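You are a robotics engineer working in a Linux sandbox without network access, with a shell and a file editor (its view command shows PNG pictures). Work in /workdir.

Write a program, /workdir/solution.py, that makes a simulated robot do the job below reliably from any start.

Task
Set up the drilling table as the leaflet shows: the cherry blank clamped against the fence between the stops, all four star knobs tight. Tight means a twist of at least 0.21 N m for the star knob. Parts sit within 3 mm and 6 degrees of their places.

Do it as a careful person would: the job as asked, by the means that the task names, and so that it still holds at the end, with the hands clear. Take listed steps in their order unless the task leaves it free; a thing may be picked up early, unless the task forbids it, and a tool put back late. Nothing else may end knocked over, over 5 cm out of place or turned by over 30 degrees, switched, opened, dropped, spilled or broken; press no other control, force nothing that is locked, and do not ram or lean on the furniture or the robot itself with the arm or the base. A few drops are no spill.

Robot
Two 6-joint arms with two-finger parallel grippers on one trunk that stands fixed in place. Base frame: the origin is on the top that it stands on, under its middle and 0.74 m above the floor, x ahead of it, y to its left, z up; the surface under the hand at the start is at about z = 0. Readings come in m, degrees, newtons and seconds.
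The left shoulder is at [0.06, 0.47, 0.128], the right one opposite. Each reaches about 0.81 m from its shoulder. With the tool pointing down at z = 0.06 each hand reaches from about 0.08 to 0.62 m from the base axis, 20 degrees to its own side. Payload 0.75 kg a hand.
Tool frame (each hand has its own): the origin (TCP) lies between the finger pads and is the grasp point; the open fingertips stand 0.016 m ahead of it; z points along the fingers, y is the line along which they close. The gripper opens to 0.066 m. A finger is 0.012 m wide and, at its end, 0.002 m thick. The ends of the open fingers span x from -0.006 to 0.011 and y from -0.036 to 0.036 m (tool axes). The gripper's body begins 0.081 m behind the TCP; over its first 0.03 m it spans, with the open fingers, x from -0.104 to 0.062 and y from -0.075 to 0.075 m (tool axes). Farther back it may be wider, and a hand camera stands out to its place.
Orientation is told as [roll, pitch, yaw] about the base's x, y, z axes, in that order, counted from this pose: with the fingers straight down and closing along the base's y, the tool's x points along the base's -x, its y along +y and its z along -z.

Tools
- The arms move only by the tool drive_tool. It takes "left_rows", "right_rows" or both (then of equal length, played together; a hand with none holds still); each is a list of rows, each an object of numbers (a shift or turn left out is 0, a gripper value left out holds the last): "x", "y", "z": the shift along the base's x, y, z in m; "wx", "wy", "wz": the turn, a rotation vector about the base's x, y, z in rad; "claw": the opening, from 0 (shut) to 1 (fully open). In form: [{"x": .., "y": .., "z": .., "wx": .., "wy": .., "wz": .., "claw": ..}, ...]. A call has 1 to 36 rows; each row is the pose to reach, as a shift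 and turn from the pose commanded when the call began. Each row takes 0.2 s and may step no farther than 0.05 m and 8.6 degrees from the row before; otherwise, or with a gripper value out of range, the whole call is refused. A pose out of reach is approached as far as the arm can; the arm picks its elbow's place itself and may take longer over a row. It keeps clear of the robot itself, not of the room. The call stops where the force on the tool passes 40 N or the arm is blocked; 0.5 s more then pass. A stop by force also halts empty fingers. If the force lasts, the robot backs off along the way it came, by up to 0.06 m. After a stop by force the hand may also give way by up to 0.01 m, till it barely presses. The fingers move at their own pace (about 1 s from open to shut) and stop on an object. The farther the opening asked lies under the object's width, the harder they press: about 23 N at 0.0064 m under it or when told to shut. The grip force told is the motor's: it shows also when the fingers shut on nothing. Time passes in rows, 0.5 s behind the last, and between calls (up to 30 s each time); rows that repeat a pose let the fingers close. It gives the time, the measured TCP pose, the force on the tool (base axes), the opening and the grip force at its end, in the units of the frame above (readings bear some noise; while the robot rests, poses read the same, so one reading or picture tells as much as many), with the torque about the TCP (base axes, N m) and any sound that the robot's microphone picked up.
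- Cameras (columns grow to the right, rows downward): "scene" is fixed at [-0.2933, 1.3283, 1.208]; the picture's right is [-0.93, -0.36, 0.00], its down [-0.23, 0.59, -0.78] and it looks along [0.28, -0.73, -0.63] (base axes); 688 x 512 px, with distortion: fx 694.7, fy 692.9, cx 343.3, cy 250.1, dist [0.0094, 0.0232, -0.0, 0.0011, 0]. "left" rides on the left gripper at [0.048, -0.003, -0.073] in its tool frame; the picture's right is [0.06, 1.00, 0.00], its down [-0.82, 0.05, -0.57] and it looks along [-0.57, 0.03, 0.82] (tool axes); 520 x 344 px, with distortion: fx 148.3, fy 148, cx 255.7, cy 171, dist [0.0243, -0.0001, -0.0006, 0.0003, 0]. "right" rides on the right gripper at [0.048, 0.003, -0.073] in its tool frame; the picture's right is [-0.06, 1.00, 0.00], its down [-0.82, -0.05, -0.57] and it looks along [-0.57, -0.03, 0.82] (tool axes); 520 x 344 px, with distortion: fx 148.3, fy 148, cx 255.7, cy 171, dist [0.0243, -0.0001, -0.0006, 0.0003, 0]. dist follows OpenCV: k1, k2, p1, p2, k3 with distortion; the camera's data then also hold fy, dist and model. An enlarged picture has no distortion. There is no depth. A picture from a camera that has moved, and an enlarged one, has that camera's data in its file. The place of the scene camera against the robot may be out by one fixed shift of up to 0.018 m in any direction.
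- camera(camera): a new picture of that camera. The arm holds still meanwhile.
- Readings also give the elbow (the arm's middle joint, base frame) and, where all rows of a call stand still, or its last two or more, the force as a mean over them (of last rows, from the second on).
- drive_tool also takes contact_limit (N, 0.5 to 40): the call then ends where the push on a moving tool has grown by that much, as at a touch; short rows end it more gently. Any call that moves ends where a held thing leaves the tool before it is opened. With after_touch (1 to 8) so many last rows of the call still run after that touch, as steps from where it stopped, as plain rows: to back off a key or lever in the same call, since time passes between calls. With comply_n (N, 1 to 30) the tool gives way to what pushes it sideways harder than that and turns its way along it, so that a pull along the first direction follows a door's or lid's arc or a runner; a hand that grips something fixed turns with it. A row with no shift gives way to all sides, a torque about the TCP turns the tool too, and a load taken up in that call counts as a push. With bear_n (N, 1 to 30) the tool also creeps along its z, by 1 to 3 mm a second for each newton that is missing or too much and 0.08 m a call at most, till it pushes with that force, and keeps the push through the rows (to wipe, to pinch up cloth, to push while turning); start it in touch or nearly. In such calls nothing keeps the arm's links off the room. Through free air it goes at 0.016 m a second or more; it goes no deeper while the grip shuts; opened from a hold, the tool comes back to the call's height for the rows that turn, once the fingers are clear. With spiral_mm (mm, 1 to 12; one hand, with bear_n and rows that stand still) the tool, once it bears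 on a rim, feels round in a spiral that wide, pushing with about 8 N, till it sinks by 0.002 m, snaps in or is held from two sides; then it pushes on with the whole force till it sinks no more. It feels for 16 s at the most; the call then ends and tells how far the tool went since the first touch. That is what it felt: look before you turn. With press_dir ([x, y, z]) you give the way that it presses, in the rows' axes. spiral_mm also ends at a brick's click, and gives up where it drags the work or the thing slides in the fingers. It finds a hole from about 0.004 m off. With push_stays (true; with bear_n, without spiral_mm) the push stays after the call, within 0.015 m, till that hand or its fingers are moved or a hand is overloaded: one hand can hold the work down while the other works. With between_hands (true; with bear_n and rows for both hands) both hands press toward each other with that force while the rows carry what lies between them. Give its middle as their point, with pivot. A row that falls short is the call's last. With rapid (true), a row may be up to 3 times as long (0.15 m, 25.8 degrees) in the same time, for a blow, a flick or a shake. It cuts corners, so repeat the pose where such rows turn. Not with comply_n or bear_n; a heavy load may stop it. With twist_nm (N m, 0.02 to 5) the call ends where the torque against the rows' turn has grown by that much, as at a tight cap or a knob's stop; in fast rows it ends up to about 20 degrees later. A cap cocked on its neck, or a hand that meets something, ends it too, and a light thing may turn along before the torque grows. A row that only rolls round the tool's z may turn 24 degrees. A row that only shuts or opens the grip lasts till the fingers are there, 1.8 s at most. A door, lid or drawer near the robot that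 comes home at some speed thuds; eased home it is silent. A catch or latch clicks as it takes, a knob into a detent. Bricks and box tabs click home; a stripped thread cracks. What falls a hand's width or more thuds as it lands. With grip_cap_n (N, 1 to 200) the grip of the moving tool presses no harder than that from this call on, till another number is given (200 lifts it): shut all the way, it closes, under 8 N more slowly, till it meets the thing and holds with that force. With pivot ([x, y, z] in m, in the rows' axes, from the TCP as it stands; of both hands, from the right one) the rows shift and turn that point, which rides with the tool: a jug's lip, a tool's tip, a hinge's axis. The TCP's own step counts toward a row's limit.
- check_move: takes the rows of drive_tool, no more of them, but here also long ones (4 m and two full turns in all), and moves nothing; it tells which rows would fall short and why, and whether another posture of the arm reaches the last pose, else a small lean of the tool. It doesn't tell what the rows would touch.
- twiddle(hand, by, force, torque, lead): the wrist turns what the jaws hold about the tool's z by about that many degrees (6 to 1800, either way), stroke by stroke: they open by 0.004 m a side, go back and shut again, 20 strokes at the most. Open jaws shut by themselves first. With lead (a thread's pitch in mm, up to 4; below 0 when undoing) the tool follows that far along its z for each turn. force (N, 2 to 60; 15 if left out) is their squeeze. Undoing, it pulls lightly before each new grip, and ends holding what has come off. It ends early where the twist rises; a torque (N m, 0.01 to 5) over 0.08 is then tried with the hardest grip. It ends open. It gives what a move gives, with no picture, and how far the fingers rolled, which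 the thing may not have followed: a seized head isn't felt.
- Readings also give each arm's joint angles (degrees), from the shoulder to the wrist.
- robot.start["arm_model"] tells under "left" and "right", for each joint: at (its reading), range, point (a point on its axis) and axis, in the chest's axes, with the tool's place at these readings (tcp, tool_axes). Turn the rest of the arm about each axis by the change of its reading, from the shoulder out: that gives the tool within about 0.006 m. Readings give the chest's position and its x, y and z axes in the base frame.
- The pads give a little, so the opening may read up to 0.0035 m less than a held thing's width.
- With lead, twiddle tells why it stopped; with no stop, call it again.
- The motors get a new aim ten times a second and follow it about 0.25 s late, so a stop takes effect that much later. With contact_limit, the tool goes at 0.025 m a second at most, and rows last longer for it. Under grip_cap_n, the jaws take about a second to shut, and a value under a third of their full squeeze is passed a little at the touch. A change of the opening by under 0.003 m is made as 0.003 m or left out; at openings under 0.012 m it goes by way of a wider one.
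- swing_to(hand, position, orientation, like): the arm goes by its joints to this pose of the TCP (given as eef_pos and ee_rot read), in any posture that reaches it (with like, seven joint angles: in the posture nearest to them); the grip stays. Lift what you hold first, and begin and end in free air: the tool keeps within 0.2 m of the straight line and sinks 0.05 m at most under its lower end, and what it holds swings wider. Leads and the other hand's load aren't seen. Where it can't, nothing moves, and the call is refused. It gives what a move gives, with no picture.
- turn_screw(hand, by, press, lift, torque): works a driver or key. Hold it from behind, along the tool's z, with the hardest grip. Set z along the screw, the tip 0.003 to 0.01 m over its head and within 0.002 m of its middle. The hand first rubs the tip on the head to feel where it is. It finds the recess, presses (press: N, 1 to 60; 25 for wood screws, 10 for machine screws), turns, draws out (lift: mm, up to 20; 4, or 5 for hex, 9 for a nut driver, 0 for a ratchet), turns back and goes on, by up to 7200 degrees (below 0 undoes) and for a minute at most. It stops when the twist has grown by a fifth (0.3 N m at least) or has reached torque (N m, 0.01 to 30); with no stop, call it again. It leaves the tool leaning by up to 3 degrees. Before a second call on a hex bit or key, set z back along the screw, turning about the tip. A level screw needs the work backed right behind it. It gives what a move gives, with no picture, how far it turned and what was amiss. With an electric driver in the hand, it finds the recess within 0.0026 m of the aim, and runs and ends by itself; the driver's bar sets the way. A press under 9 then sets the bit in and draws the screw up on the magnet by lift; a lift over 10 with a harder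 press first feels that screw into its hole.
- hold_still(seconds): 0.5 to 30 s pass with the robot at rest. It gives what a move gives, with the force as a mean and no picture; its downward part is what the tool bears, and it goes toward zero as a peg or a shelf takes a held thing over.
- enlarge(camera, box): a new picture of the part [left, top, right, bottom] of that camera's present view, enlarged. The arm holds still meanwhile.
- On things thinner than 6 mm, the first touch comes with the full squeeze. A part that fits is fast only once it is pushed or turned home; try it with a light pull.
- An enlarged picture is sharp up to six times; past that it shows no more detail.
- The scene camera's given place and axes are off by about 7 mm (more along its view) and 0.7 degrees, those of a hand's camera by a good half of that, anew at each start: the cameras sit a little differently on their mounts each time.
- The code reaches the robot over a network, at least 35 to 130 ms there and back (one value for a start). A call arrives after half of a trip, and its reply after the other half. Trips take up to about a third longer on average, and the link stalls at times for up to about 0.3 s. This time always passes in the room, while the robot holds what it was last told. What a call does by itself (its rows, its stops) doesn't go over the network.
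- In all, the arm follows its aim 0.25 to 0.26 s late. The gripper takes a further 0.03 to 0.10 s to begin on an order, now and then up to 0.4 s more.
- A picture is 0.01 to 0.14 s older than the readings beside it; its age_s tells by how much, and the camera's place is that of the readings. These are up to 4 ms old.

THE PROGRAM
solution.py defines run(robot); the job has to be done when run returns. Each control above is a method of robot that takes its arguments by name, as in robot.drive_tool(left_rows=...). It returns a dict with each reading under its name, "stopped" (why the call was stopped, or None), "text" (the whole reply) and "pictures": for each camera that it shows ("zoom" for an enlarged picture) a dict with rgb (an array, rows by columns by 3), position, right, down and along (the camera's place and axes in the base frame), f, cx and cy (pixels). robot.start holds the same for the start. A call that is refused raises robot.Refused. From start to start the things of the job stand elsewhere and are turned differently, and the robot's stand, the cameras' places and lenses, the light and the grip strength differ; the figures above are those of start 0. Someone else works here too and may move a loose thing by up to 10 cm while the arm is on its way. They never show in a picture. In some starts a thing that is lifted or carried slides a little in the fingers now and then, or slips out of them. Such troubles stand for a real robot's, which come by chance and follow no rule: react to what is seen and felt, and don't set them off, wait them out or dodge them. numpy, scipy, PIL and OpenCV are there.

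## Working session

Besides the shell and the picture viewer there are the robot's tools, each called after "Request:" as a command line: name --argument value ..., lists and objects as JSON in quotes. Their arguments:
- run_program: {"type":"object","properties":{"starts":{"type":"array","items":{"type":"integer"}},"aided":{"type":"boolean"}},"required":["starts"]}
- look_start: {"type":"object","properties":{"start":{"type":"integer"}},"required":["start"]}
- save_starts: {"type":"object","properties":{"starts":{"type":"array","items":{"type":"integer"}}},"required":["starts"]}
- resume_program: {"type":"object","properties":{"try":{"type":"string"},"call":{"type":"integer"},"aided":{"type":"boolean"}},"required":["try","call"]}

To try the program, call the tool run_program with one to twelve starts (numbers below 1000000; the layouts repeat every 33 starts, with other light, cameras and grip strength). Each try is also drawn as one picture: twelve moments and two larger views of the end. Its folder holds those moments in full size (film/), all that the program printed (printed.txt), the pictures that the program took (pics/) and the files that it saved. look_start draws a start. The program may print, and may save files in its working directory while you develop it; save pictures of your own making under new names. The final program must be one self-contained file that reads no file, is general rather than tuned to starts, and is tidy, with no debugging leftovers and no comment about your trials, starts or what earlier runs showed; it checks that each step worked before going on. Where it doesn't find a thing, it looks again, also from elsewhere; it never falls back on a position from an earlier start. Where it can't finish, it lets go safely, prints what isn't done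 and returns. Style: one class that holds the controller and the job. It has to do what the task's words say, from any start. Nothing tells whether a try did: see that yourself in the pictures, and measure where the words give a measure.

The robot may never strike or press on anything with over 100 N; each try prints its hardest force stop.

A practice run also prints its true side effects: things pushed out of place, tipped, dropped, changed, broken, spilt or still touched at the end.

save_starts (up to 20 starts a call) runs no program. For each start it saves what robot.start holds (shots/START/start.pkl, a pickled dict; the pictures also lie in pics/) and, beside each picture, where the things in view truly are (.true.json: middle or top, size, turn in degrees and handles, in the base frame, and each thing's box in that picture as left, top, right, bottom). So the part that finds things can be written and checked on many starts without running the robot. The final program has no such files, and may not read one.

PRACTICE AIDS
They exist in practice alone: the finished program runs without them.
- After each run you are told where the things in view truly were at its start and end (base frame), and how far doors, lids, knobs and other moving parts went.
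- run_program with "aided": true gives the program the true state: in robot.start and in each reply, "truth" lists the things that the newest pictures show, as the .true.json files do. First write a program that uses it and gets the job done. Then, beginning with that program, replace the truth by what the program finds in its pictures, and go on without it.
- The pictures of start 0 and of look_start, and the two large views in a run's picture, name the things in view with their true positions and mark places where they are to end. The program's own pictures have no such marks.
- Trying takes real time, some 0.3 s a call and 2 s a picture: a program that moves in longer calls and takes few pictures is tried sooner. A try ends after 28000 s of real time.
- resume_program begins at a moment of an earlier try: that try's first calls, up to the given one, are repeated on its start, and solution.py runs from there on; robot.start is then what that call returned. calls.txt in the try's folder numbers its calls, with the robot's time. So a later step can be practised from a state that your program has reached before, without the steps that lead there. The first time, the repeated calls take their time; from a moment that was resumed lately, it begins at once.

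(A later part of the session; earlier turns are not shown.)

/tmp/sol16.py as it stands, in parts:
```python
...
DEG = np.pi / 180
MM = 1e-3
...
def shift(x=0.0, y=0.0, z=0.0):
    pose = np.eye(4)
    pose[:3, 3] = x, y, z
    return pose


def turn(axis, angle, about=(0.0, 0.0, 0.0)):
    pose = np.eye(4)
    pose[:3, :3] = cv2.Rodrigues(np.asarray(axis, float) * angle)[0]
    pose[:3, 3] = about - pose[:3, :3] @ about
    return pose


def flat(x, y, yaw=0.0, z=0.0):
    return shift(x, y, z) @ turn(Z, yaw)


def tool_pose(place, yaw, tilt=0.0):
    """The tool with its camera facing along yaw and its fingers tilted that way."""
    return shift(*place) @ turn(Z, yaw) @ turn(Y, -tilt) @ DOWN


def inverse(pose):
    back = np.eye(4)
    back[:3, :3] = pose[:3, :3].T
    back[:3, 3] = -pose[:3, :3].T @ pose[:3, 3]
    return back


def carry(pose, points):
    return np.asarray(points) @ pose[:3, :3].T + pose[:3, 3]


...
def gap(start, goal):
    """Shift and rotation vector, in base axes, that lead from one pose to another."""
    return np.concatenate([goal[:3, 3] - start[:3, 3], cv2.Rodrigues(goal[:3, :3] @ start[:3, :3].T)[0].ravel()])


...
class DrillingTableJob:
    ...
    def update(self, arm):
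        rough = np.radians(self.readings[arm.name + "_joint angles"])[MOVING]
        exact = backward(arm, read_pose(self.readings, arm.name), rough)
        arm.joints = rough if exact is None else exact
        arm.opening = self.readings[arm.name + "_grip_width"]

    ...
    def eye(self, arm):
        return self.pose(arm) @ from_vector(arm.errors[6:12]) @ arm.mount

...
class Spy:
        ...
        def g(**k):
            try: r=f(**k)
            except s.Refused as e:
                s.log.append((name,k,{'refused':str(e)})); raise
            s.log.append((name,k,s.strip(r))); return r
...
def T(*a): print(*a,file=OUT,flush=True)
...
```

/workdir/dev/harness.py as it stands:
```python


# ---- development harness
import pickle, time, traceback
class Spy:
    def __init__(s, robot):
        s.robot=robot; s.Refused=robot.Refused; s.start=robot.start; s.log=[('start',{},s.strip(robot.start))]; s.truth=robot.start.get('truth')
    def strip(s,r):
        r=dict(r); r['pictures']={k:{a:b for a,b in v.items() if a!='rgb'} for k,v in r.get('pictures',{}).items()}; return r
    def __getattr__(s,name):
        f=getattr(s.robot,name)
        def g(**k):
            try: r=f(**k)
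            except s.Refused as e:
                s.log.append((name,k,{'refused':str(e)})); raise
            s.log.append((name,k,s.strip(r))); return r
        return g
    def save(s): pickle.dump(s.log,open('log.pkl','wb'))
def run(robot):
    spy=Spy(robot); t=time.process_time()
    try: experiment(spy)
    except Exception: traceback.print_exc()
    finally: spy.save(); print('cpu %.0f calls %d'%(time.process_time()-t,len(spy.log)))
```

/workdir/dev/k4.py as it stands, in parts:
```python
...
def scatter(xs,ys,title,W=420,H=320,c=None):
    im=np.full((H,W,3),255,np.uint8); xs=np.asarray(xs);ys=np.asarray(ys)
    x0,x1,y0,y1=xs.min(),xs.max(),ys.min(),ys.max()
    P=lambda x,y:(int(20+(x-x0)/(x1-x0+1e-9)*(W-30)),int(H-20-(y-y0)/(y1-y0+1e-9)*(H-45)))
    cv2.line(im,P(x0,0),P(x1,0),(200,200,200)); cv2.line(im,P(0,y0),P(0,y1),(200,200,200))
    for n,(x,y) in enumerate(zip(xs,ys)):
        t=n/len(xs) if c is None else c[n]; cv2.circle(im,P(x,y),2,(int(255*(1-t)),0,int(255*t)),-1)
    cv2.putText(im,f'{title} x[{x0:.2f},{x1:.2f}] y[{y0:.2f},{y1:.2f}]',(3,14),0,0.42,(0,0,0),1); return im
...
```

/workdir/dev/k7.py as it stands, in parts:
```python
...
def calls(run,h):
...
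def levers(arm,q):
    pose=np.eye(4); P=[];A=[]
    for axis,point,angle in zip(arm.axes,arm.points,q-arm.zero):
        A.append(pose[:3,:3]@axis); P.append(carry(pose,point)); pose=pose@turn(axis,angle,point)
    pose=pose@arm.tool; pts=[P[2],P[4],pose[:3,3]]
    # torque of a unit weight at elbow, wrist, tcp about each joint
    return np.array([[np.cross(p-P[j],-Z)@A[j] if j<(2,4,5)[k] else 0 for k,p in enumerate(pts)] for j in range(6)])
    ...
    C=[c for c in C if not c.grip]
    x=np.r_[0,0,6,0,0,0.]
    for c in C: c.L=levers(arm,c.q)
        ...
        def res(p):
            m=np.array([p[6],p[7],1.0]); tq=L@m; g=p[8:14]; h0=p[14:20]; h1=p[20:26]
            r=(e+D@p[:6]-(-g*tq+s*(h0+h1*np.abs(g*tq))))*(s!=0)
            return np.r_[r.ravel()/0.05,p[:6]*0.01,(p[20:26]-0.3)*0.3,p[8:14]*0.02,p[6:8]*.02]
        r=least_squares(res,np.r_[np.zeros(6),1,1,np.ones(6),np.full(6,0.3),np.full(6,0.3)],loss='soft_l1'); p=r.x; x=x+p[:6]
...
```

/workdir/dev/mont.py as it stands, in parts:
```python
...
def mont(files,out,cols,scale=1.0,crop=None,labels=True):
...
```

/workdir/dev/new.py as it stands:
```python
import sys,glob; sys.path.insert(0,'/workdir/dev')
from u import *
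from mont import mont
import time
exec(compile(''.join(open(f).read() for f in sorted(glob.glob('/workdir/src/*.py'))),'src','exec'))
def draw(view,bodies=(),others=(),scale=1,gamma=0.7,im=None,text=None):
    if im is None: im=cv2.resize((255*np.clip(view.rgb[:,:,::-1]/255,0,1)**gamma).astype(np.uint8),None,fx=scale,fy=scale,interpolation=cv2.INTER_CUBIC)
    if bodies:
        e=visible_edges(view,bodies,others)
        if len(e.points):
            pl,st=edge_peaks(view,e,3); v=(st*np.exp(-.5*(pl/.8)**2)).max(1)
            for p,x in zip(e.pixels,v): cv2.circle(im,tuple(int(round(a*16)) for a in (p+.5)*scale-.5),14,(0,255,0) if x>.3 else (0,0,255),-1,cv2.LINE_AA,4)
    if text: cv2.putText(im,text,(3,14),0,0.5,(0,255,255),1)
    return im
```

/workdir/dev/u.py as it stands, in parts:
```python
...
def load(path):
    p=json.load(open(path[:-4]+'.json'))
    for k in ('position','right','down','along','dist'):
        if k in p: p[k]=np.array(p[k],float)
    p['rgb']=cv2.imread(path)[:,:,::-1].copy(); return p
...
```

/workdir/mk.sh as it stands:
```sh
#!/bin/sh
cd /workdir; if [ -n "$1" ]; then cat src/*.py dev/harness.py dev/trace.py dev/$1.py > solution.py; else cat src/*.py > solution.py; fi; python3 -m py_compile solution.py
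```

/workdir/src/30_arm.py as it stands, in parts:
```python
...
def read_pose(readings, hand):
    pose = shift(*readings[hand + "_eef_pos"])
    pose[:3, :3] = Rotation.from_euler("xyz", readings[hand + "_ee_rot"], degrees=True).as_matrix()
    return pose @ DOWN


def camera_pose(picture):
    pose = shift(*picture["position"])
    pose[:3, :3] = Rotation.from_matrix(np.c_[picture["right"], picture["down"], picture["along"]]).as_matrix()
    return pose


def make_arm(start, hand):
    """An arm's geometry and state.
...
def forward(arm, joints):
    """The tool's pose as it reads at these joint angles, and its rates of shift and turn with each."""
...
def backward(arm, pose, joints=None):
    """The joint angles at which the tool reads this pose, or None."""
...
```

```bash
cd /workdir/dev; python3 - <<'E'
from k7 import *
for run,h in (('014_start0','left'),('017_start1','left')):
    arm,C=calls(run,h)
    for c in C[:34]:
        p=forward(arm,c.q)[0]; g=gap(p,c.rows[-1]); print(c.i,len(c.rows),'base',g[:3]/MM,'rot base',g[3:]/DEG,'rot tool',p[:3,:3].T@g[3:]/DEG,'q',(c.q/DEG).round().astype(int).tolist())
E
```

```text
4 5 base [-0.06 -2.16 -2.99] rot base [0.17 0.03 0.17] rot tool [-0.2   0.02 -0.13] q [60, 24, 56, -9, 94, 59]
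7 8 base [-0.21  1.34  5.13] rot base [-0.69 -1.62 -0.13] rot tool [-0.85 -1.52  0.3 ] q [48, 5, 95, 5, 78, -6]
9 8 base [ 3.44 -1.49 -3.91] rot base [-0.43 -1.86 -0.05] rot tool [-1.78  0.69  0.13] q [38, 21, 74, 6, 93, -86]
11 8 base [-0.9  -0.25  6.19] rot base [-2.4  -2.39 -0.51] rot tool [-2.38  2.44  0.34] q [49, 5, 100, -4, 65, -132]
13 8 base [-0.95 -1.43 -0.98] rot base [-0.07 -0.84  0.5 ] rot tool [-0.76 -0.59 -0.19] q [52, -20, 133, -12, 38, 12]
15 8 base [ 0.49 -2.96 -5.39] rot base [0.17 0.6  0.36] rot tool [-0.3   0.56 -0.33] q [59, 17, 80, 3, 91, 75]
17 8 base [0.52 0.53 5.5 ] rot base [-2.23 -0.18  0.18] rot tool [0.64 2.15 0.07] q [45, 6, 99, 16, 68, 118]
19 8 base [ 3.09 -2.58 -2.49] rot base [ 0.31 -1.13 -0.05] rot tool [-1.   -0.35  0.49] q [41, 10, 95, 22, 61, -20]
23 8 base [-4.83  1.91 -3.8 ] rot base [ 0.98 -0.24  0.35] rot tool [-0.98 -0.29 -0.31] q [7, -27, 114, 5, 92, 9]
60 8 base [ 2.12 -0.33 -5.43] rot base [ 0.74  0.16 -0.51] rot tool [-0.88  0.24  0.12] q [5, 2, 97, 5, 107, 1]
62 8 base [-2.76  1.06 -0.49] rot base [-0.45 -1.04 -0.73] rot tool [-0.92 -0.88  0.44] q [59, 2, 97, 5, 107, 1]
64 8 base [-0.35  3.07 -0.1 ] rot base [-1.25 -0.42 -0.74] rot tool [-1.06 -0.99  0.4 ] q [109, 2, 97, 6, 108, 1]
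66 8 base [ 0.41 -4.42 -4.45] rot base [ 0.21 -0.84 -0.36] rot tool [-0.92  0.04  0.16] q [78, 18, 72, 5, 103, 1]
68 8 base [ 2.98  0.27 -2.87] rot base [ 0.5  -0.58  0.1 ] rot tool [-0.72 -0.14 -0.26] q [40, 19, 70, 6, 103, 1]
70 8 base [-2.48  0.71  9.51] rot base [ 0.9  -1.83  0.05] rot tool [-0.98 -1.78 -0.14] q [4, 19, 71, 5, 103, 2]
72 8 base [ 1.06 -2.51 -2.9 ] rot base [ 0.86 -0.72 -0.4 ] rot tool [-1.   -0.44  0.49] q [15, 34, 44, 6, 99, 1]
74 8 base [-3.46  0.78 13.72] rot base [-0.83 -2.   -0.21] rot tool [-0.89 -1.95  0.4 ] q [48, 33, 46, 5, 99, 1]
76 8 base [-1.68 -1.45  0.78] rot base [-0.07 -0.82 -0.32] rot tool [-0.76 -0.24  0.37] q [76, 34, 46, 6, 99, 1]
78 8 base [ -0.01  -0.24 -11.16] rot base [0.66 0.77 0.29] rot tool [-0.9   0.44 -0.32] q [-1, 14, 105, 5, 59, 18]
81 2 base [ -0.35  -0.13 -10.38] rot base [ 0.44  0.87 -0.12] rot tool [-0.74  0.64  0.07] q [-1, 15, 107, 6, 56, 18]
82 2 base [  0.53   1.09 -10.93] rot base [0.66 1.13 0.13] rot tool [-1.03  0.79 -0.18] q [-1, 17, 109, 5, 52, 17]
83 1 base [ 1.03  0.99 -9.73] rot base [0.73 0.95 0.13] rot tool [-1.03  0.59 -0.17] q [-1, 17, 109, 5, 52, 17]
84 3 base [ 7.95 -1.9  10.48] rot base [ 0.31 -1.84  0.02] rot tool [ 0.42 -1.81  0.13] q [-1, 14, 106, 5, 58, 19]
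4 6 base [-1.4   2.91 11.18] rot base [-1.13 -0.87  0.45] rot tool [ 1.04 -0.87 -0.64] q [60, 25, 57, -8, 94, 59]
7 8 base [ 1.1  -0.11  2.8 ] rot base [-0.59 -1.76  0.09] rot tool [-0.97 -1.59 -0.08] q [52, 6, 94, -1, 78, 3]
9 8 base [ 2.67 -1.96 -6.96] rot base [-0.55 -1.67 -0.4 ] rot tool [-1.73  0.39  0.34] q [42, 19, 77, 1, 91, -78]
11 8 base [ 0.15 -0.22  3.89] rot base [-2.93 -2.3  -0.8 ] rot tool [-3.02  2.32  0.1 ] q [54, 6, 99, -12, 66, -122]
13 8 base [ 0.67 -1.16 -2.52] rot base [-0.21 -1.06  0.53] rot tool [-0.87 -0.8  -0.28] q [64, -18, 131, -27, 43, 32]
15 8 base [ 1.74 -2.82 -6.2 ] rot base [0.08 0.95 0.46] rot tool [-0.42  0.92 -0.32] q [62, 20, 76, -3, 92, 83]
17 8 base [ 0.78 -1.21  4.5 ] rot base [-2.55  0.04  0.24] rot tool [ 0.45  2.51 -0.24] q [50, 6, 99, 9, 65, 127]
19 8 base [ 4.53 -3.7  -6.06] rot base [ 0.49 -1.2   0.33] rot tool [-1.27 -0.39  0.12] q [46, 10, 96, 14, 59, -11]
23 8 base [-2.34  2.   -7.64] rot base [ 1.14 -0.11  0.23] rot tool [-1.14 -0.13 -0.19] q [9, -27, 114, -1, 91, 10]
60 8 base [ 2.92 -2.73 -6.74] rot base [ 0.87  0.53 -0.72] rot tool [-1.06  0.59  0.3 ] q [5, 2, 97, -1, 106, 0]
62 8 base [-3.35  2.25 -2.5 ] rot base [-0.23 -1.34 -0.93] rot tool [-1.32 -0.92  0.35] q [60, 3, 97, -1, 107, 1]
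64 8 base [ 2.24  2.26 -2.21] rot base [-1.38 -0.58 -0.73] rot tool [-1.22 -1.11  0.21] q [111, 2, 97, 0, 106, 1]
66 8 base [ 0.14 -2.24 -8.42] rot base [ 0.18 -1.1  -0.19] rot tool [-1.13 -0.08 -0.07] q [78, 19, 70, -2, 104, 1]
68 8 base [-1.2   0.44  1.56] rot base [ 0.06 -1.61 -0.28] rot tool [-1.1  -1.21  0.04] q [40, 18, 73, -1, 102, 1]
70 8 base [ 3.43 -0.14 -7.53] rot base [1.1  0.21 0.19] rot tool [-1.01  0.31 -0.41] q [6, 19, 72, -2, 103, 1]
72 8 base [ 1.15 -6.42 -7.18] rot base [ 0.97 -0.59 -0.12] rot tool [-1.07 -0.34  0.16] q [15, 34, 44, -1, 99, 1]
74 8 base [-1.59  0.89 12.8 ] rot base [-0.71 -2.33  0.01] rot tool [-1.23 -2.1  -0.02] q [49, 34, 46, -1, 98, 1]
76 8 base [-2.31  2.32 13.65] rot base [-1.74 -1.53 -0.23] rot tool [-1.03 -2.07  0.25] q [76, 34, 45, -1, 99, 1]
78 8 base [ -0.71   0.5  -13.56] rot base [1.09 0.74 0.13] rot tool [-1.19  0.58 -0.06] q [-1, 17, 102, -2, 59, 8]
81 8 base [-3.21 -0.73  0.57] rot base [ 0.83 -0.89 -0.76] rot tool [-1.14 -0.83  0.28] q [6, 2, 99, -1, 105, 1]
83 8 base [ 0.38  0.22 -3.54] rot base [ 0.26 -1.15 -0.67] rot tool [-1.3  -0.38  0.09] q [61, 3, 97, -1, 106, 1]
85 8 base [ 1.    2.97 -2.17] rot base [-1.38 -0.59 -0.66] rot tool [-1.19 -1.11  0.15] q [111, 1, 98, -1, 106, 1]
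87 8 base [-0.26 -1.95 -6.68] rot base [ 0.28 -1.08 -0.34] rot tool [-1.16  0.02  0.08] q [78, 19, 71, -2, 103, 1]
89 8 base [1.1  0.68 5.  ] rot base [-0.3  -1.97 -0.06] rot tool [-0.99 -1.72 -0.19] q [41, 18, 73, -1, 102, 2]
91 8 base [ 2.47 -0.37 -6.89] rot base [ 1.05  0.21 -0.08] rot tool [-1.03  0.29 -0.13] q [5, 19, 71, -2, 103, 1]
93 8 base [ 1.86 -2.46 -5.96] rot base [ 0.96 -0.6   0.1 ] rot tool [-1.08 -0.35 -0.06] q [16, 34, 45, -1, 99, 1]
95 8 base [-4.07  0.86 13.61] rot base [-0.76 -2.3  -0.17] rot tool [-1.16 -2.13  0.16] q [48, 34, 46, -2, 98, 1]
97 8 base [-2.48 -0.3   0.52] rot base [-0.37 -1.07 -0.25] rot tool [-0.93 -0.64  0.27] q [76, 35, 45, -1, 99, 2]
99 8 base [-0.13 -1.17 -6.95] rot base [ 0.87 -0.61  0.11] rot tool [-0.86 -0.62 -0.08] q [8, -28, 114, -2, 92, 9]
119 8 base [  1.02  -1.11 -10.34] rot base [ 0.9   0.86 -0.2 ] rot tool [-1.06  0.63  0.23] q [1, 34, 73, 0, 71, 14]
122 2 base [ 3.76 -1.8  11.86] rot base [ 0.91 -2.03  0.09] rot tool [-0.44 -2.18 -0.1 ] q [2, 34, 75, -2, 68, 15]
123 2 base [  2.4   -1.27 -10.02] rot base [ 0.68  0.41 -0.19] rot tool [-0.74  0.24  0.23] q [1, 35, 78, -1, 64, 15]
124 1 base [ 3.   -1.17 -8.52] rot base [ 0.68  0.41 -0.19] rot tool [-0.74  0.24  0.23] q [1, 35, 78, -1, 64, 15]
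125 5 base [ 6.63 -0.57 17.59] rot base [ 0.95 -2.47 -0.09] rot tool [-0.38 -2.62  0.09] q [2, 33, 74, -1, 70, 15]
```

```bash
cd /workdir/dev; python3 - <<'E'
s=open('k7.py').read()
s=s.replace("x=np.r_[0,0,6,0,0,0.]","x=np.r_[0,0,8,1,0,0.]")
s=s.replace("return np.r_[r.ravel()/0.05,p[:6]*0.01,(p[20:26]-0.3)*0.3,p[8:14]*0.02,p[6:8]*.02]","return np.r_[r.ravel()/0.1,p[:6]*0.2,(p[20:26]-0.4)*3,p[8:14]*0.3,(p[6:8]-1)*.5]")
s=s.replace("r=(e+D@p[:6]-(-g*tq+s*(h0+h1*np.abs(g*tq))))*(s!=0)","r=(e+D@p[:6]-(-g*tq+s*(h0+h1*np.abs(g*tq))))*(s!=0)")
open('k7.py','w').write(s)
E
python3 k7.py 014_start0:left 014_start0:right 015_start1:left 015_start1:right 017_start1:left 017_start1:right 2>&1 | tail -40
```

```text
numpy/_core/fromnumeric.py:3860: RuntimeWarning: Mean of empty slice.
  return _methods._mean(a, axis=axis, dtype=dtype,
numpy/_core/_methods.py:144: RuntimeWarning: invalid value encountered in scalar divide
  ret = ret.dtype.type(ret / rcount)
/workdir/dev/k7.py:45: RuntimeWarning: invalid value encountered in divide
  print(' offset',x,'mass',p[6:8],'g',p[8:14],'\n h0',p[14:20],'h1',p[20:26],'\n n',(s!=0).sum(0),'mad',np.array([np.median(np.abs(R[s[:,j]!=0,j])) for j in range(6)]),'rms',np.sqrt((R**2).sum(0)/(s!=0).sum(0)))
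014_start0 left 23 ik-joint diff [0.07 0.1  0.2  0.08 0.12 0.12] [-0.01 -0.    0.02 -0.01 -0.03 -0.01]
 offset [-5.69  3.82 28.06 -5.96 -4.84  0.01] mass [1.04 1.13] g [-0.   -0.66 -0.53 -0.   -0.08 -0.  ] 
 h0 [ 0.3  -4.16  0.69  0.3  -0.92  8.73] h1 [0.4 0.4 0.4 0.4 0.4 0.4] 
 n [0 4 4 0 4 1] mad [ nan 0.02 0.01  nan 0.04 0.  ] rms [ nan 0.04 0.02  nan 0.06 0.  ]
Traceback (most recent call last):
  File "/workdir/dev/k7.py", line 47, in <module>
    mont([scatter(tq[s[:,j]!=0,j] if j in(1,2,3,4) else np.arange((s[:,j]!=0).sum()),(e+D@p[:6])[s[:,j]!=0,j],f'j{j}',c=(s[s[:,j]!=0,j]+1)/2) for j in range(6)],'/workdir/v/m1.png',3,1.0)
          ~~~~~~~^^^^^^^^^^^^^^^^^^^^^^^^^^^^^^^^^^^^^^^^^^^^^^^^^^^^^^^^^^^^^^^^^^^^^^^^^^^^^^^^^^^^^^^^^^^^^^^^^^^^^^^^^^^^^^^^^^^^^^^^^^^^
  File "/workdir/dev/k4.py", line 22, in scatter
    x0,x1,y0,y1=xs.min(),xs.max(),ys.min(),ys.max()
                ~~~~~~^^
ValueError: zero-size array to reduction operation minimum which has no identity
```

```bash
cd /workdir/dev; cat > k8.py <<'E'
from k7 import *
def prep(arm,C,x):
    for c in C:
        q=c.q; qc=[]; D=[]; c.ok=True
        for row in c.rows[::-1]:
            p=shift(*x[:3]*MM)@row@turn(x[3:6]*DEG,1.0); q1=backward(arm,p,q)
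            if q1 is None: c.ok=False; break
            q=q1; qc.append(q); D.append(np.linalg.solve(forward(arm,q)[1],block_diag(np.eye(3)*MM,p[:3,:3]*DEG))/DEG)
        if c.ok:
            c.first=(c.q0 if len(qc)<8 else qc[-1])/DEG
            while len(qc)<8: qc.append(qc[-1]); D.append(D[-1])
            c.qc=np.array(qc[::-1])/DEG; c.D=np.array(D[::-1]); c.L=np.array([levers(arm,q) for q in qc[::-1]])
    return [c for c in C if c.ok]
P0=np.r_[np.zeros(6), 1.0,1.5, 0,1.6,1.3,1,1,0, .2,.45,.3,.25,.3,.25, 0,.5,.5,.5,.5,0]
def predict(p,A):
    tq=A.L@np.array([p[6],p[7],1.0])*p[8:14]; half=p[14:20]+p[20:26]*np.abs(tq); cen=A.qc+A.D@p[:6]+tq; q=A.first.copy()
    for k in range(8): q=np.clip(q,cen[:,k]-half[:,k],cen[:,k]+half[:,k])
    return q,tq[:,-1],np.sign(cen[:,-1]-q)*(np.abs(np.abs(cen[:,-1]-q)-half[:,-1])<1e-6)
if __name__=='__main__':
  for run,h in [a.split(':') for a in sys.argv[1:]]:
    arm,C0=calls(run,h); C0=[c for c in C0 if not c.grip]; x=np.r_[0,0,8,1,0,0.]; p=P0.copy()
    for it in range(2):
        C=prep(arm,C0,x); A=Record(**{k:np.array([getattr(c,k) for c in C]) for k in('qc','D','L','first','q')}); p[:6]=0
        w=np.r_[[.05]*6,1,1,[1]*6,[1]*6,[3]*6]
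        r=least_squares(lambda p:np.r_[(predict(p,A)[0]-A.q/DEG).ravel()/0.1,(p-P0)*w],p,loss='soft_l1'); p=r.x; x=x+p[:6]
    q,tq,s=predict(p,A); R=A.q/DEG-q
    print(run,h,len(C),'offset',x,'mass',p[6:8],'g',p[8:14],'\n h0',p[14:20],'h1',p[20:26],'sag range',tq.min(0)[1:5],tq.max(0)[1:5],'\n mad',np.median(np.abs(R),0),'p90',np.percentile(np.abs(R),90,axis=0))
    e=(A.qc+A.D@p[:6])[:,-1]-A.q/DEG
    mont([scatter(tq[:,j] if j in(1,2,3,4) else np.arange(len(tq)),e[:,j],f'j{j}',c=(s[:,j]+1)/2) for j in range(6)],'/workdir/v/m1.png',3,1.0)
E
python3 k8.py 014_start0:left 014_start0:right 015_start1:left 015_start1:right 017_start1:right 017_start1:left 2>&1 | tail -40
```

```text
014_start0 left 21 offset [ 0.54  0.48  8.67  0.9  -0.74 -0.04] mass [0.97 1.77] g [ 0.    0.84  0.51  1.12 -0.03  0.  ] 
 h0 [0.16 0.91 0.26 0.09 0.22 0.21] h1 [-0.    0.14  0.39  0.52  0.49  0.  ] sag range [ 0.42  0.35 -0.07 -0.  ] [1.38 0.45 0.03 0.  ] 
 mad [0.07 0.12 0.17 0.1  0.14 0.07] p90 [0.19 1.76 0.45 0.16 0.24 0.26]
014_start0 right 27 offset [-1.84 -0.71  6.35 -0.84 -0.61  0.06] mass [0.89 1.27] g [-0.    1.13  0.88  1.23  2.66  0.  ] 
 h0 [0.17 0.24 0.45 0.07 0.31 0.18] h1 [ 0.    0.61  0.44  0.49 -0.86  0.  ] sag range [ 0.41  0.46 -0.07 -0.28] [1.64 0.64 0.05 0.18] 
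 mad [0.06 0.1  0.17 0.1  0.2  0.09] p90 [0.23 0.57 0.48 0.22 0.41 0.3 ]
015_start1 left 144 offset [-0.52  0.28 11.76  1.17 -0.78  0.07] mass [-1.19  1.65] g [-0.    1.37  0.64 -0.01  1.85  0.  ] 
 h0 [ 0.14 -0.74  0.03  0.06  0.12  0.04] h1 [0.   1.19 0.5  0.48 0.53 0.  ] sag range [ 0.91  0.44 -0.   -0.16] [1.61 0.54 0.   0.13] 
 mad [0.14 0.5  0.26 0.07 0.16 0.13] p90 [0.34 1.3  0.86 0.19 0.47 0.33]
015_start1 right 161 offset [-2.23 -2.13  6.27 -0.74 -0.64 -0.03] mass [ 1.31 10.68] g [-0.    0.31  0.55  3.63  3.08  0.  ] 
 h0 [ 0.21  0.44 -2.52  0.05  0.06  0.12] h1 [0.   0.26 0.47 0.8  0.38 0.  ] sag range [ 0.71  1.4  -0.18 -0.29] [2.07 1.95 0.17 0.24] 
 mad [0.13 0.48 0.36 0.08 0.16 0.15] p90 [0.3  1.46 0.99 0.2  0.56 0.34]
017_start1 right 125 offset [-1.02 -1.11  5.87 -0.97 -0.49  0.  ] mass [2.98 2.55] g [ 0.    0.56  0.77 -0.04  0.2   0.  ] 
 h0 [0.16 0.54 0.44 0.21 0.44 0.27] h1 [0.   0.61 0.13 0.5  0.64 0.  ] sag range [ 0.26  0.45 -0.   -0.03] [1.66 0.93 0.   0.03] 
 mad [0.1  0.13 0.23 0.08 0.21 0.09] p90 [0.27 0.58 0.74 0.26 0.62 0.39]
017_start1 left 63 offset [-0.71  0.6  11.44  1.16 -0.75 -0.01] mass [1.71 0.79] g [-0.    1.17  0.93  0.99  2.39  0.  ] 
 h0 [0.13 0.78 0.32 0.08 0.17 0.21] h1 [0.   0.25 0.16 0.49 0.41 0.  ] sag range [ 0.26  0.42 -0.04 -0.2 ] [1.65 0.55 0.06 0.17] 
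 mad [0.05 0.16 0.17 0.07 0.16 0.12] p90 [0.23 1.76 0.58 0.19 0.43 0.31]
```

View /workdir/v/m1.png

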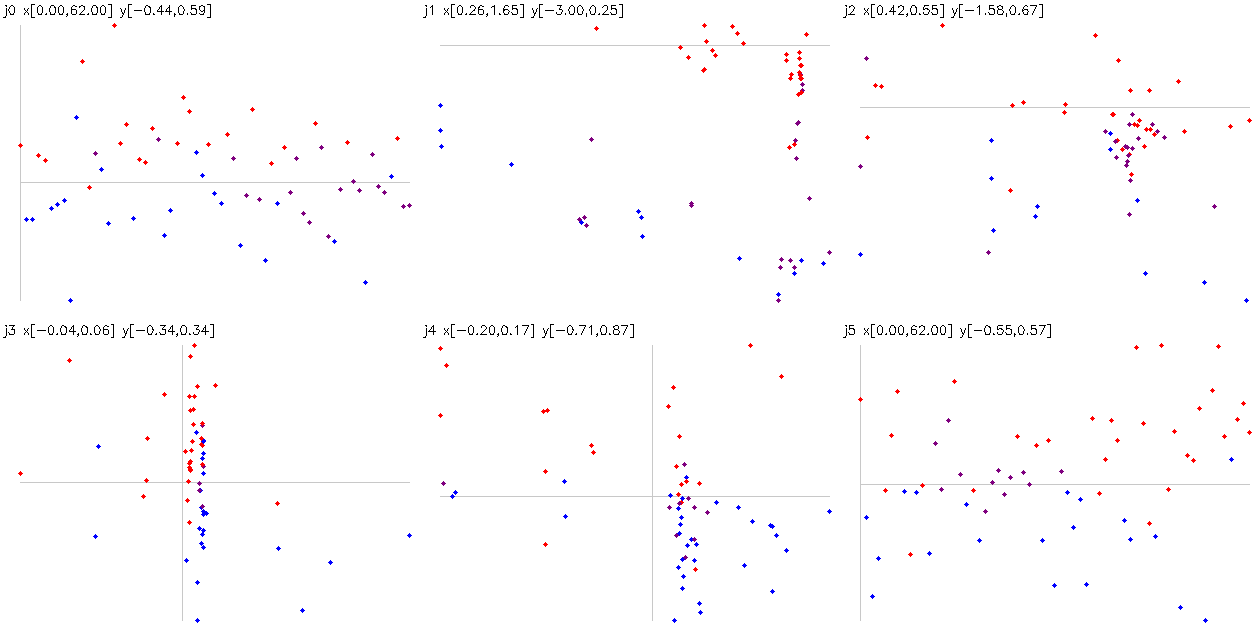

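```bash
cd /workdir/dev; python3 - <<'E'
from k7 import *
log=pickle.load(open('/workdir/runs/017_start1/log.pkl','rb'))
print(log[8][0],list(log[8][2].keys()))
print(log[7][2]['text'])
st=log[0][2]; arms={h:make_arm(st,h) for h in('left','right')}
n=0
for i in range(1,len(log)-1):
    name,k,r=log[i]
    if name=='drive_tool' and log[i+1][0]=='camera':
        h='left' if 'left_rows' in k else 'right'
        p=log[i+1][2]['pictures'][h]; eye=camera_pose(p); pose=eye@inverse(arms[h].mount)
        g=gap(read_pose(r,h),pose); rows=k[h+'_rows']
        if n<45: print(i,h,len(rows),g[:3]/MM,g[3:]/DEG,'dt',round(r['time_s']-[l[2]['time_s'] for l in log[:i] if 'time_s' in l[2]][-1],2))
        n+=1
E
```

```text
camera ['stopped', 'text', 'taken', 'truth', 'pictures']
time_s: 11.2
left_eef_pos: [0.3031, 0.1611, 0.1697]
left_ee_rot: [0.8, -2.2, -49.7]
left_force: [8.9, -11.2, 2.5]
left_moment: [0.28, 0.22, 0.04]
left_grip_width: 0.066
left_finger_force: 0.1
left_joint angles: [52.3, 5.9, 0.0, 93.9, -0.9, 78.1, 2.7]
left_elbow: [0.1152, 0.399, 0.42]
right_eef_pos: [0.2672, -0.4399, 0.2358]
right_ee_rot: [0.2, 0.3, 0.0]
right_force: [6.1, 2.3, 3.9]
right_moment: [-0.1, 0.18, 0.0]
right_grip_width: 0.066
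right_finger_force: 0.1
right_joint angles: [8.1, -28.1, 0.0, 115.3, 0.2, 93.2, 8.1]
right_elbow: [-0.028, -0.4817, 0.421]
left joints allow a turn about the tool's z of: [170.0, -170.0]
chest position: [0.0002, 0.0001, 0.1281]
chest axes: [[1.0, 0.0, 0.0], [0.0, 1.0, 0.0], [0.0, 0.0, 1.0]]
4 left 6 [-0.34  0.18  0.22] [ 0.01  0.02 -0.05] dt 1.8
7 left 14 [ 0.62 -0.71  0.21] [ 0.01 -0.1   0.  ] dt 6.0
9 left 19 [ 0.35 -2.38 -0.09] [-0.11 -0.11 -0.04] dt 4.6
11 left 18 [-0.67 -2.47 -0.07] [-0.12 -0.08 -0.01] dt 4.5
13 left 33 [ 0.1  -0.49  0.5 ] [ 0.08 -0.09  0.06] dt 7.5
15 left 15 [-0.34  0.16  0.27] [0.01 0.05 0.03] dt 3.8
17 left 16 [-1.28 -0.89 -0.13] [-0.12  0.08  0.04] dt 4.0
19 left 30 [ 0.87 -0.33  0.15] [-0.   -0.02 -0.01] dt 6.9
24 right 18 [-0.17  0.24  0.14] [-0.02 -0.1  -0.04] dt 4.3
27 right 15 [-0.08  0.82  0.38] [-0.03 -0.05 -0.04] dt 6.2
29 right 18 [ 0.2  -0.02  0.12] [ 0.   -0.01 -0.05] dt 4.4
31 right 12 [-0.18 -0.58 -0.12] [-0.03 -0.05  0.  ] dt 3.3
33 right 33 [-0.45  0.28  0.22] [-0.04  0.01  0.05] dt 7.5
35 right 17 [-1.08  0.5  -0.15] [-0.04 -0.05 -0.  ] dt 4.2
37 right 12 [-1.25 -0.12 -0.14] [-0.08 -0.09 -0.05] dt 3.3
39 right 30 [-0.26  0.87  0.28] [-0.03 -0.01 -0.05] dt 6.8
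41 right 20 [ 0.15  0.34 -0.26] [-0.01 -0.05 -0.03] dt 4.9
43 right 13 [-0.09  0.98 -0.16] [-0.07 -0.06  0.  ] dt 3.4
45 right 13 [-0.79  0.68 -0.3 ] [-0.04 -0.03 -0.03] dt 3.4
47 right 15 [-0.2   2.1  -0.55] [-0.1  -0.07  0.  ] dt 3.9
49 right 13 [ 0.2   0.86 -0.11] [-0.08 -0.02 -0.04] dt 3.4
51 right 12 [ 0.28  0.29 -0.21] [-0.01 -0.01 -0.03] dt 3.2
53 right 8 [ 0.18  0.27 -0.08] [-0.02 -0.06 -0.02] dt 2.4
55 right 14 [-0.37  0.31  0.33] [-0.13  0.01  0.05] dt 3.6
57 right 12 [-0.6   0.72  0.31] [-0.01 -0.1   0.06] dt 3.2
60 left 8 [ 0.04 -0.04 -0.04] [-0.02 -0.01  0.01] dt 2.3
62 left 14 [ 1.03 -0.79  0.07] [-0.01 -0.07 -0.09] dt 3.6
64 left 12 [ 0.59 -1.88  0.11] [-0.01 -0.1  -0.08] dt 3.2
66 left 15 [ 0.78 -1.93  0.01] [-0.03 -0.07 -0.04] dt 3.9
68 left 13 [ 0.68 -0.51  0.28] [ 0.02 -0.03 -0.09] dt 3.4
70 left 12 [-0.07  0.23 -0.06] [ 0.01 -0.   -0.01] dt 3.2
72 left 8 [ 0.11 -0.16 -0.21] [ 0.04  0.01 -0.02] dt 2.4
74 left 14 [ 0.87 -0.48 -0.03] [ 0.05 -0.11 -0.03] dt 3.6
76 left 12 [ 0.54 -1.1   0.15] [-0.02 -0.08 -0.06] dt 3.2
78 left 29 [-0.41 -0.13 -0.72] [ 0.02 -0.03 -0.  ] dt 24.2
81 left 13 [-0.1   0.05  0.03] [ 0.03  0.   -0.1 ] dt 3.7
83 left 13 [ 0.63 -1.06  0.08] [ 0.02 -0.1  -0.06] dt 3.4
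85 left 12 [ 0.57 -1.77 -0.07] [-0.08 -0.11 -0.06] dt 3.2
87 left 15 [ 0.94 -2.01  0.17] [-0.06 -0.06 -0.01] dt 3.9
89 left 13 [ 0.7   0.02 -0.03] [ 0.01 -0.02 -0.05] dt 3.4
91 left 12 [ 0.03  0.12 -0.01] [-0.03 -0.   -0.03] dt 3.2
93 left 8 [ 0.23 -0.3   0.17] [ 0.06 -0.08  0.03] dt 2.5
95 left 14 [ 0.37 -0.36  0.1 ] [-0.04 -0.07 -0.01] dt 3.6
97 left 12 [ 0.78 -0.94  0.15] [-0.01 -0.07 -0.06] dt 3.3
100 right 8 [ 0.42 -0.08 -0.3 ] [-0.01  0.01 -0.14] dt 2.2
```

```bash
cd /workdir; cat > dev/x6.py <<'E'
def experiment(robot):
    arms=[make_arm(robot.start,h) for h in ('left','right')]; rng=np.random.default_rng(1)
    cmd={a.name:read_pose(robot.start,a.name) for a in arms}; qc={a.name:backward(a,cmd[a.name],a.zero.copy()) for a in arms}
    def go(goals,hold):
        n=int(max(np.abs(goals[a.name]-qc[a.name]).max() for a in arms)/(2.2*DEG))+1
        qs={a.name:list(np.linspace(qc[a.name],goals[a.name],n+1)[1:])+[goals[a.name]]*hold for a in arms}
        for first in range(0,n+hold,36):
            kw={}
            for a in arms:
                ps=[forward(a,q)[0] for q in qs[a.name][first:first+36]]
                kw[a.name+'_rows']=[dict(zip(("x","y","z","wx","wy","wz"),map(float,gap(cmd[a.name],p)))) for p in ps]; cmd[a.name]=ps[-1]
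            robot.drive_tool(**kw)
        qc.update(goals)
    for r,z,tilt,bear in ((0.42,0.2,0,25),(0.52,0.17,0,15),(0.62,0.16,25,5),(0.55,0.15,0,5),(0.3,0.15,0,25),(0.66,0.15,45,5)):
        base={}
        for a in arms:
            b=-a.side*bear*DEG; base[a.name]=backward(a,tool_pose(carry(flat(*a.shoulder[:2],b),(r,0,z)),b,tilt*DEG))
        go(base,0)
        for k in range(4): go(base,0)
        for k in range(30):
            go({h:q+rng.uniform(-1,1,6)*np.array([.8,2.6,1.8,1,1,1])*DEG for h,q in base.items()},4)
E
./mk.sh x6
```

```text
(no output)
```

Request:
run_program --starts '[0,1,5]' --aided true

```text
start 0: the program ran to its end; ended at 360 s after 211 calls; force stops 0; side effects: none; picture: runs/018_start0/film.png
truly, at the start (base frame, m): drilling table middle [0.395, 0.06, 0.044], turned -90.0 degrees; backer insert middle [0.453, 0.463, 0.009], turned -73.0 degrees; maple fence middle [0.224, 0.021, 0.029], turned -87.0 degrees; cherry rail blank middle [0.338, 0.324, 0.01], turned -5.0 degrees; stop block middle [0.535, 0.332, 0.029], turned 1.0 degrees; walnut riser middle [0.413, -0.427, 0.015], turned -55.0 degrees; hold-down arm middle [0.067, -0.151, 0.008], turned 15.0 degrees; stop block middle [0.276, 0.416, 0.029], turned 102.0 degrees; walnut riser middle [0.121, -0.045, 0.015], turned 125.0 degrees; hold-down arm middle [0.134, -0.254, 0.008], turned -128.0 degrees; star knob middle [0.22, -0.263, 0.011], turned -108.0 degrees; star knob middle [0.202, -0.335, 0.011], turned -85.0 degrees; star knob middle [0.288, -0.281, 0.011], turned -71.0 degrees; star knob middle [0.346, -0.376, 0.011], turned -5.0 degrees; drilling table leaflet middle [0.67, -0.041, 0.133], turned -87.0 degrees
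truly, at the end (base frame, m): drilling table middle [0.395, 0.06, 0.044], turned -90.0 degrees; backer insert middle [0.453, 0.463, 0.009], turned -73.0 degrees; maple fence middle [0.224, 0.021, 0.029], turned -87.0 degrees; cherry rail blank middle [0.338, 0.324, 0.01], turned -5.0 degrees; stop block middle [0.535, 0.332, 0.029], turned 1.0 degrees; walnut riser middle [0.413, -0.427, 0.015], turned -55.0 degrees; hold-down arm middle [0.067, -0.151, 0.008], turned 15.0 degrees; stop block middle [0.276, 0.416, 0.029], turned 102.0 degrees; walnut riser middle [0.121, -0.045, 0.015], turned 125.0 degrees; hold-down arm middle [0.134, -0.254, 0.008], turned -128.0 degrees; star knob middle [0.22, -0.263, 0.011], turned -108.0 degrees; star knob middle [0.202, -0.335, 0.011], turned -85.0 degrees; star knob middle [0.288, -0.281, 0.011], turned -71.0 degrees; star knob middle [0.346, -0.376, 0.011], turned -5.0 degrees; drilling table leaflet middle [0.67, -0.041, 0.133], turned -87.0 degrees
cpu 1 calls 212

start 1: the program ran to its end; ended at 372 s after 211 calls; force stops 0; side effects: none; picture: runs/018_start1/film.png
truly, at the start (base frame, m): drilling table middle [0.395, 0.06, 0.044], turned -90.0 degrees; backer insert middle [0.471, 0.479, 0.009], turned -173.0 degrees; maple fence middle [0.219, 0.014, 0.029], turned 87.0 degrees; cherry rail blank middle [0.392, 0.282, 0.01], turned -5.0 degrees; stop block middle [0.058, 0.266, 0.029], turned -43.0 degrees; walnut riser middle [0.166, -0.265, 0.015], turned 69.0 degrees; hold-down arm middle [0.382, -0.373, 0.008], turned 173.0 degrees; stop block middle [0.355, 0.536, 0.029], turned 101.0 degrees; walnut riser middle [0.477, -0.192, 0.015], turned -73.0 degrees; hold-down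 arm middle [0.578, -0.235, 0.008], turned -154.0 degrees; star knob middle [0.244, -0.255, 0.011], turned -60.0 degrees; star knob middle [0.271, -0.41, 0.011], turned 87.0 degrees; star knob middle [0.328, -0.268, 0.011], turned -150.0 degrees; star knob middle [0.247, -0.321, 0.011], turned -19.0 degrees; drilling table leaflet middle [0.686, 0.14, 0.133], turned -95.0 degrees
truly, at the end (base frame, m): drilling table middle [0.395, 0.06, 0.044], turned -90.0 degrees; backer insert middle [0.471, 0.479, 0.009], turned -173.0 degrees; maple fence middle [0.219, 0.014, 0.029], turned 87.0 degrees; cherry rail blank middle [0.392, 0.282, 0.01], turned -5.0 degrees; stop block middle [0.058, 0.266, 0.029], turned -43.0 degrees; walnut riser middle [0.166, -0.265, 0.015], turned 69.0 degrees; hold-down arm middle [0.382, -0.373, 0.008], turned 173.0 degrees; stop block middle [0.355, 0.536, 0.029], turned 101.0 degrees; walnut riser middle [0.477, -0.192, 0.015], turned -73.0 degrees; hold-down arm middle [0.578, -0.235, 0.008], turned -154.0 degrees; star knob middle [0.244, -0.255, 0.011], turned -60.0 degrees; star knob middle [0.271, -0.41, 0.011], turned 87.0 degrees; star knob middle [0.328, -0.268, 0.011], turned -150.0 degrees; star knob middle [0.247, -0.321, 0.011], turned -19.0 degrees; drilling table leaflet middle [0.686, 0.14, 0.133], turned -95.0 degrees
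cpu 1 calls 212

start 5: the program ran to its end; ended at 357 s after 211 calls; force stops 0; side effects: none; picture: runs/018_start5/film.png
truly, at the start (base frame, m): drilling table middle [0.395, 0.06, 0.044], turned -90.0 degrees; backer insert middle [0.677, 0.281, 0.009], turned -153.0 degrees; maple fence middle [0.191, 0.065, 0.029], turned 102.0 degrees; cherry rail blank middle [0.281, 0.301, 0.01], turned 3.0 degrees; stop block middle [0.371, 0.476, 0.029], turned -125.0 degrees; walnut riser middle [0.321, -0.3, 0.015], turned -151.0 degrees; hold-down arm middle [0.438, -0.176, 0.008], turned -96.0 degrees; stop block middle [0.221, 0.404, 0.029], turned 149.0 degrees; walnut riser middle [0.188, -0.181, 0.015], turned 137.0 degrees; hold-down arm middle [0.423, -0.312, 0.008], turned -55.0 degrees; star knob middle [0.23, -0.256, 0.011], turned -86.0 degrees; star knob middle [0.174, -0.31, 0.011], turned 174.0 degrees; star knob middle [0.372, -0.231, 0.011], turned -61.0 degrees; star knob middle [0.339, -0.379, 0.011], turned -4.0 degrees; drilling table leaflet middle [0.681, -0.025, 0.133], turned -80.0 degrees
truly, at the end (base frame, m): drilling table middle [0.395, 0.06, 0.044], turned -90.0 degrees; backer insert middle [0.677, 0.281, 0.009], turned -153.0 degrees; maple fence middle [0.191, 0.065, 0.029], turned 102.0 degrees; cherry rail blank middle [0.281, 0.301, 0.01], turned 3.0 degrees; stop block middle [0.371, 0.476, 0.029], turned -125.0 degrees; walnut riser middle [0.321, -0.3, 0.015], turned -151.0 degrees; hold-down arm middle [0.438, -0.176, 0.008], turned -96.0 degrees; stop block middle [0.221, 0.404, 0.029], turned 149.0 degrees; walnut riser middle [0.188, -0.181, 0.015], turned 137.0 degrees; hold-down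 arm middle [0.423, -0.312, 0.008], turned -55.0 degrees; star knob middle [0.23, -0.256, 0.011], turned -86.0 degrees; star knob middle [0.174, -0.31, 0.011], turned 174.0 degrees; star knob middle [0.372, -0.231, 0.011], turned -61.0 degrees; star knob middle [0.339, -0.379, 0.011], turned -4.0 degrees; drilling table leaflet middle [0.681, -0.025, 0.133], turned -80.0 degrees
cpu 1 calls 212
```

```bash
cd /workdir/dev; cat > k9.py <<'E'
from k7 import *
run,h=sys.argv[1].split(':')
arm,C=calls(run,h)
# settling
for n,c in enumerate(C):
    if len(c.rows)==1: print(c.i,(c.q-c.q0)/DEG)
x=np.array([float(a) for a in sys.argv[2].split(',')])
C=[c for c in C if len(c.rows)>4 and np.abs(c.q-c.q0).max()<6*DEG]
for c in C:
    q=backward(arm,shift(*x[:3]*MM)@c.rows[-1]@turn(x[3:6]*DEG,1.0),c.q); c.e=(q-c.q)/DEG; c.d=(c.q-c.q0)/DEG
ims=[]
for j in range(6):
    ims.append(scatter([c.i for c in C],[c.e[j] for c in C],f'j{j}',W=640,H=330,c=[(np.sign(c.d[j])*(abs(c.d[j])>0.15)+1)/2 for c in C]))
mont(ims,'/workdir/v/m1.png',2,1.0)
E
python3 k9.py 018_start1:left -0.7,0.6,11.4,1.16,-0.75,0
```

```text
2 [-0.05 -0.07  0.18 -0.   -0.1  -0.15]
3 [-0.   -0.   -0.02 -0.    0.02  0.  ]
4 [-0.01 -0.03 -0.03 -0.    0.06 -0.01]
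5 [-0.01 -0.03  0.02 -0.    0.01 -0.01]
37 [-0.04  0.17 -0.27 -0.    0.2   0.06]
38 [-0.01  0.02 -0.04  0.    0.02 -0.01]
39 [-0.    0.03 -0.05  0.    0.02 -0.  ]
40 [ 0.02  0.02 -0.08  0.    0.05  0.02]
72 [-0.07  0.09 -0.11  0.05 -0.18  0.1 ]
73 [-0.05  0.03 -0.03  0.13  0.01 -0.09]
74 [-0.01  0.03 -0.05  0.    0.02 -0.01]
75 [-0.    0.03 -0.06  0.    0.03 -0.  ]
107 [ 0.01 -0.04  0.05  0.   -0.01  0.01]
108 [ 0.01  0.01 -0.05  0.    0.03  0.01]
109 [ 0.01  0.05 -0.1   0.    0.05  0.01]
110 [ 0.    0.   -0.01 -0.    0.01 -0.1 ]
143 [ 0.01 -0.12  0.19  0.   -0.16  0.01]
144 [ 0.01 -0.02  0.02 -0.    0.   -0.09]
145 [ 0.08 -0.02  0.08 -0.1  -0.06  0.11]
146 [ 0.01 -0.02  0.02  0.   -0.    0.01]
178 [ 0.03  0.25 -0.42 -0.15  0.07  0.21]
179 [-0.    0.04 -0.09 -0.    0.05  0.  ]
180 [-0.01 -0.03  0.08  0.02 -0.15 -0.03]
181 [-0.    0.04 -0.09 -0.    0.05  0.  ]
```

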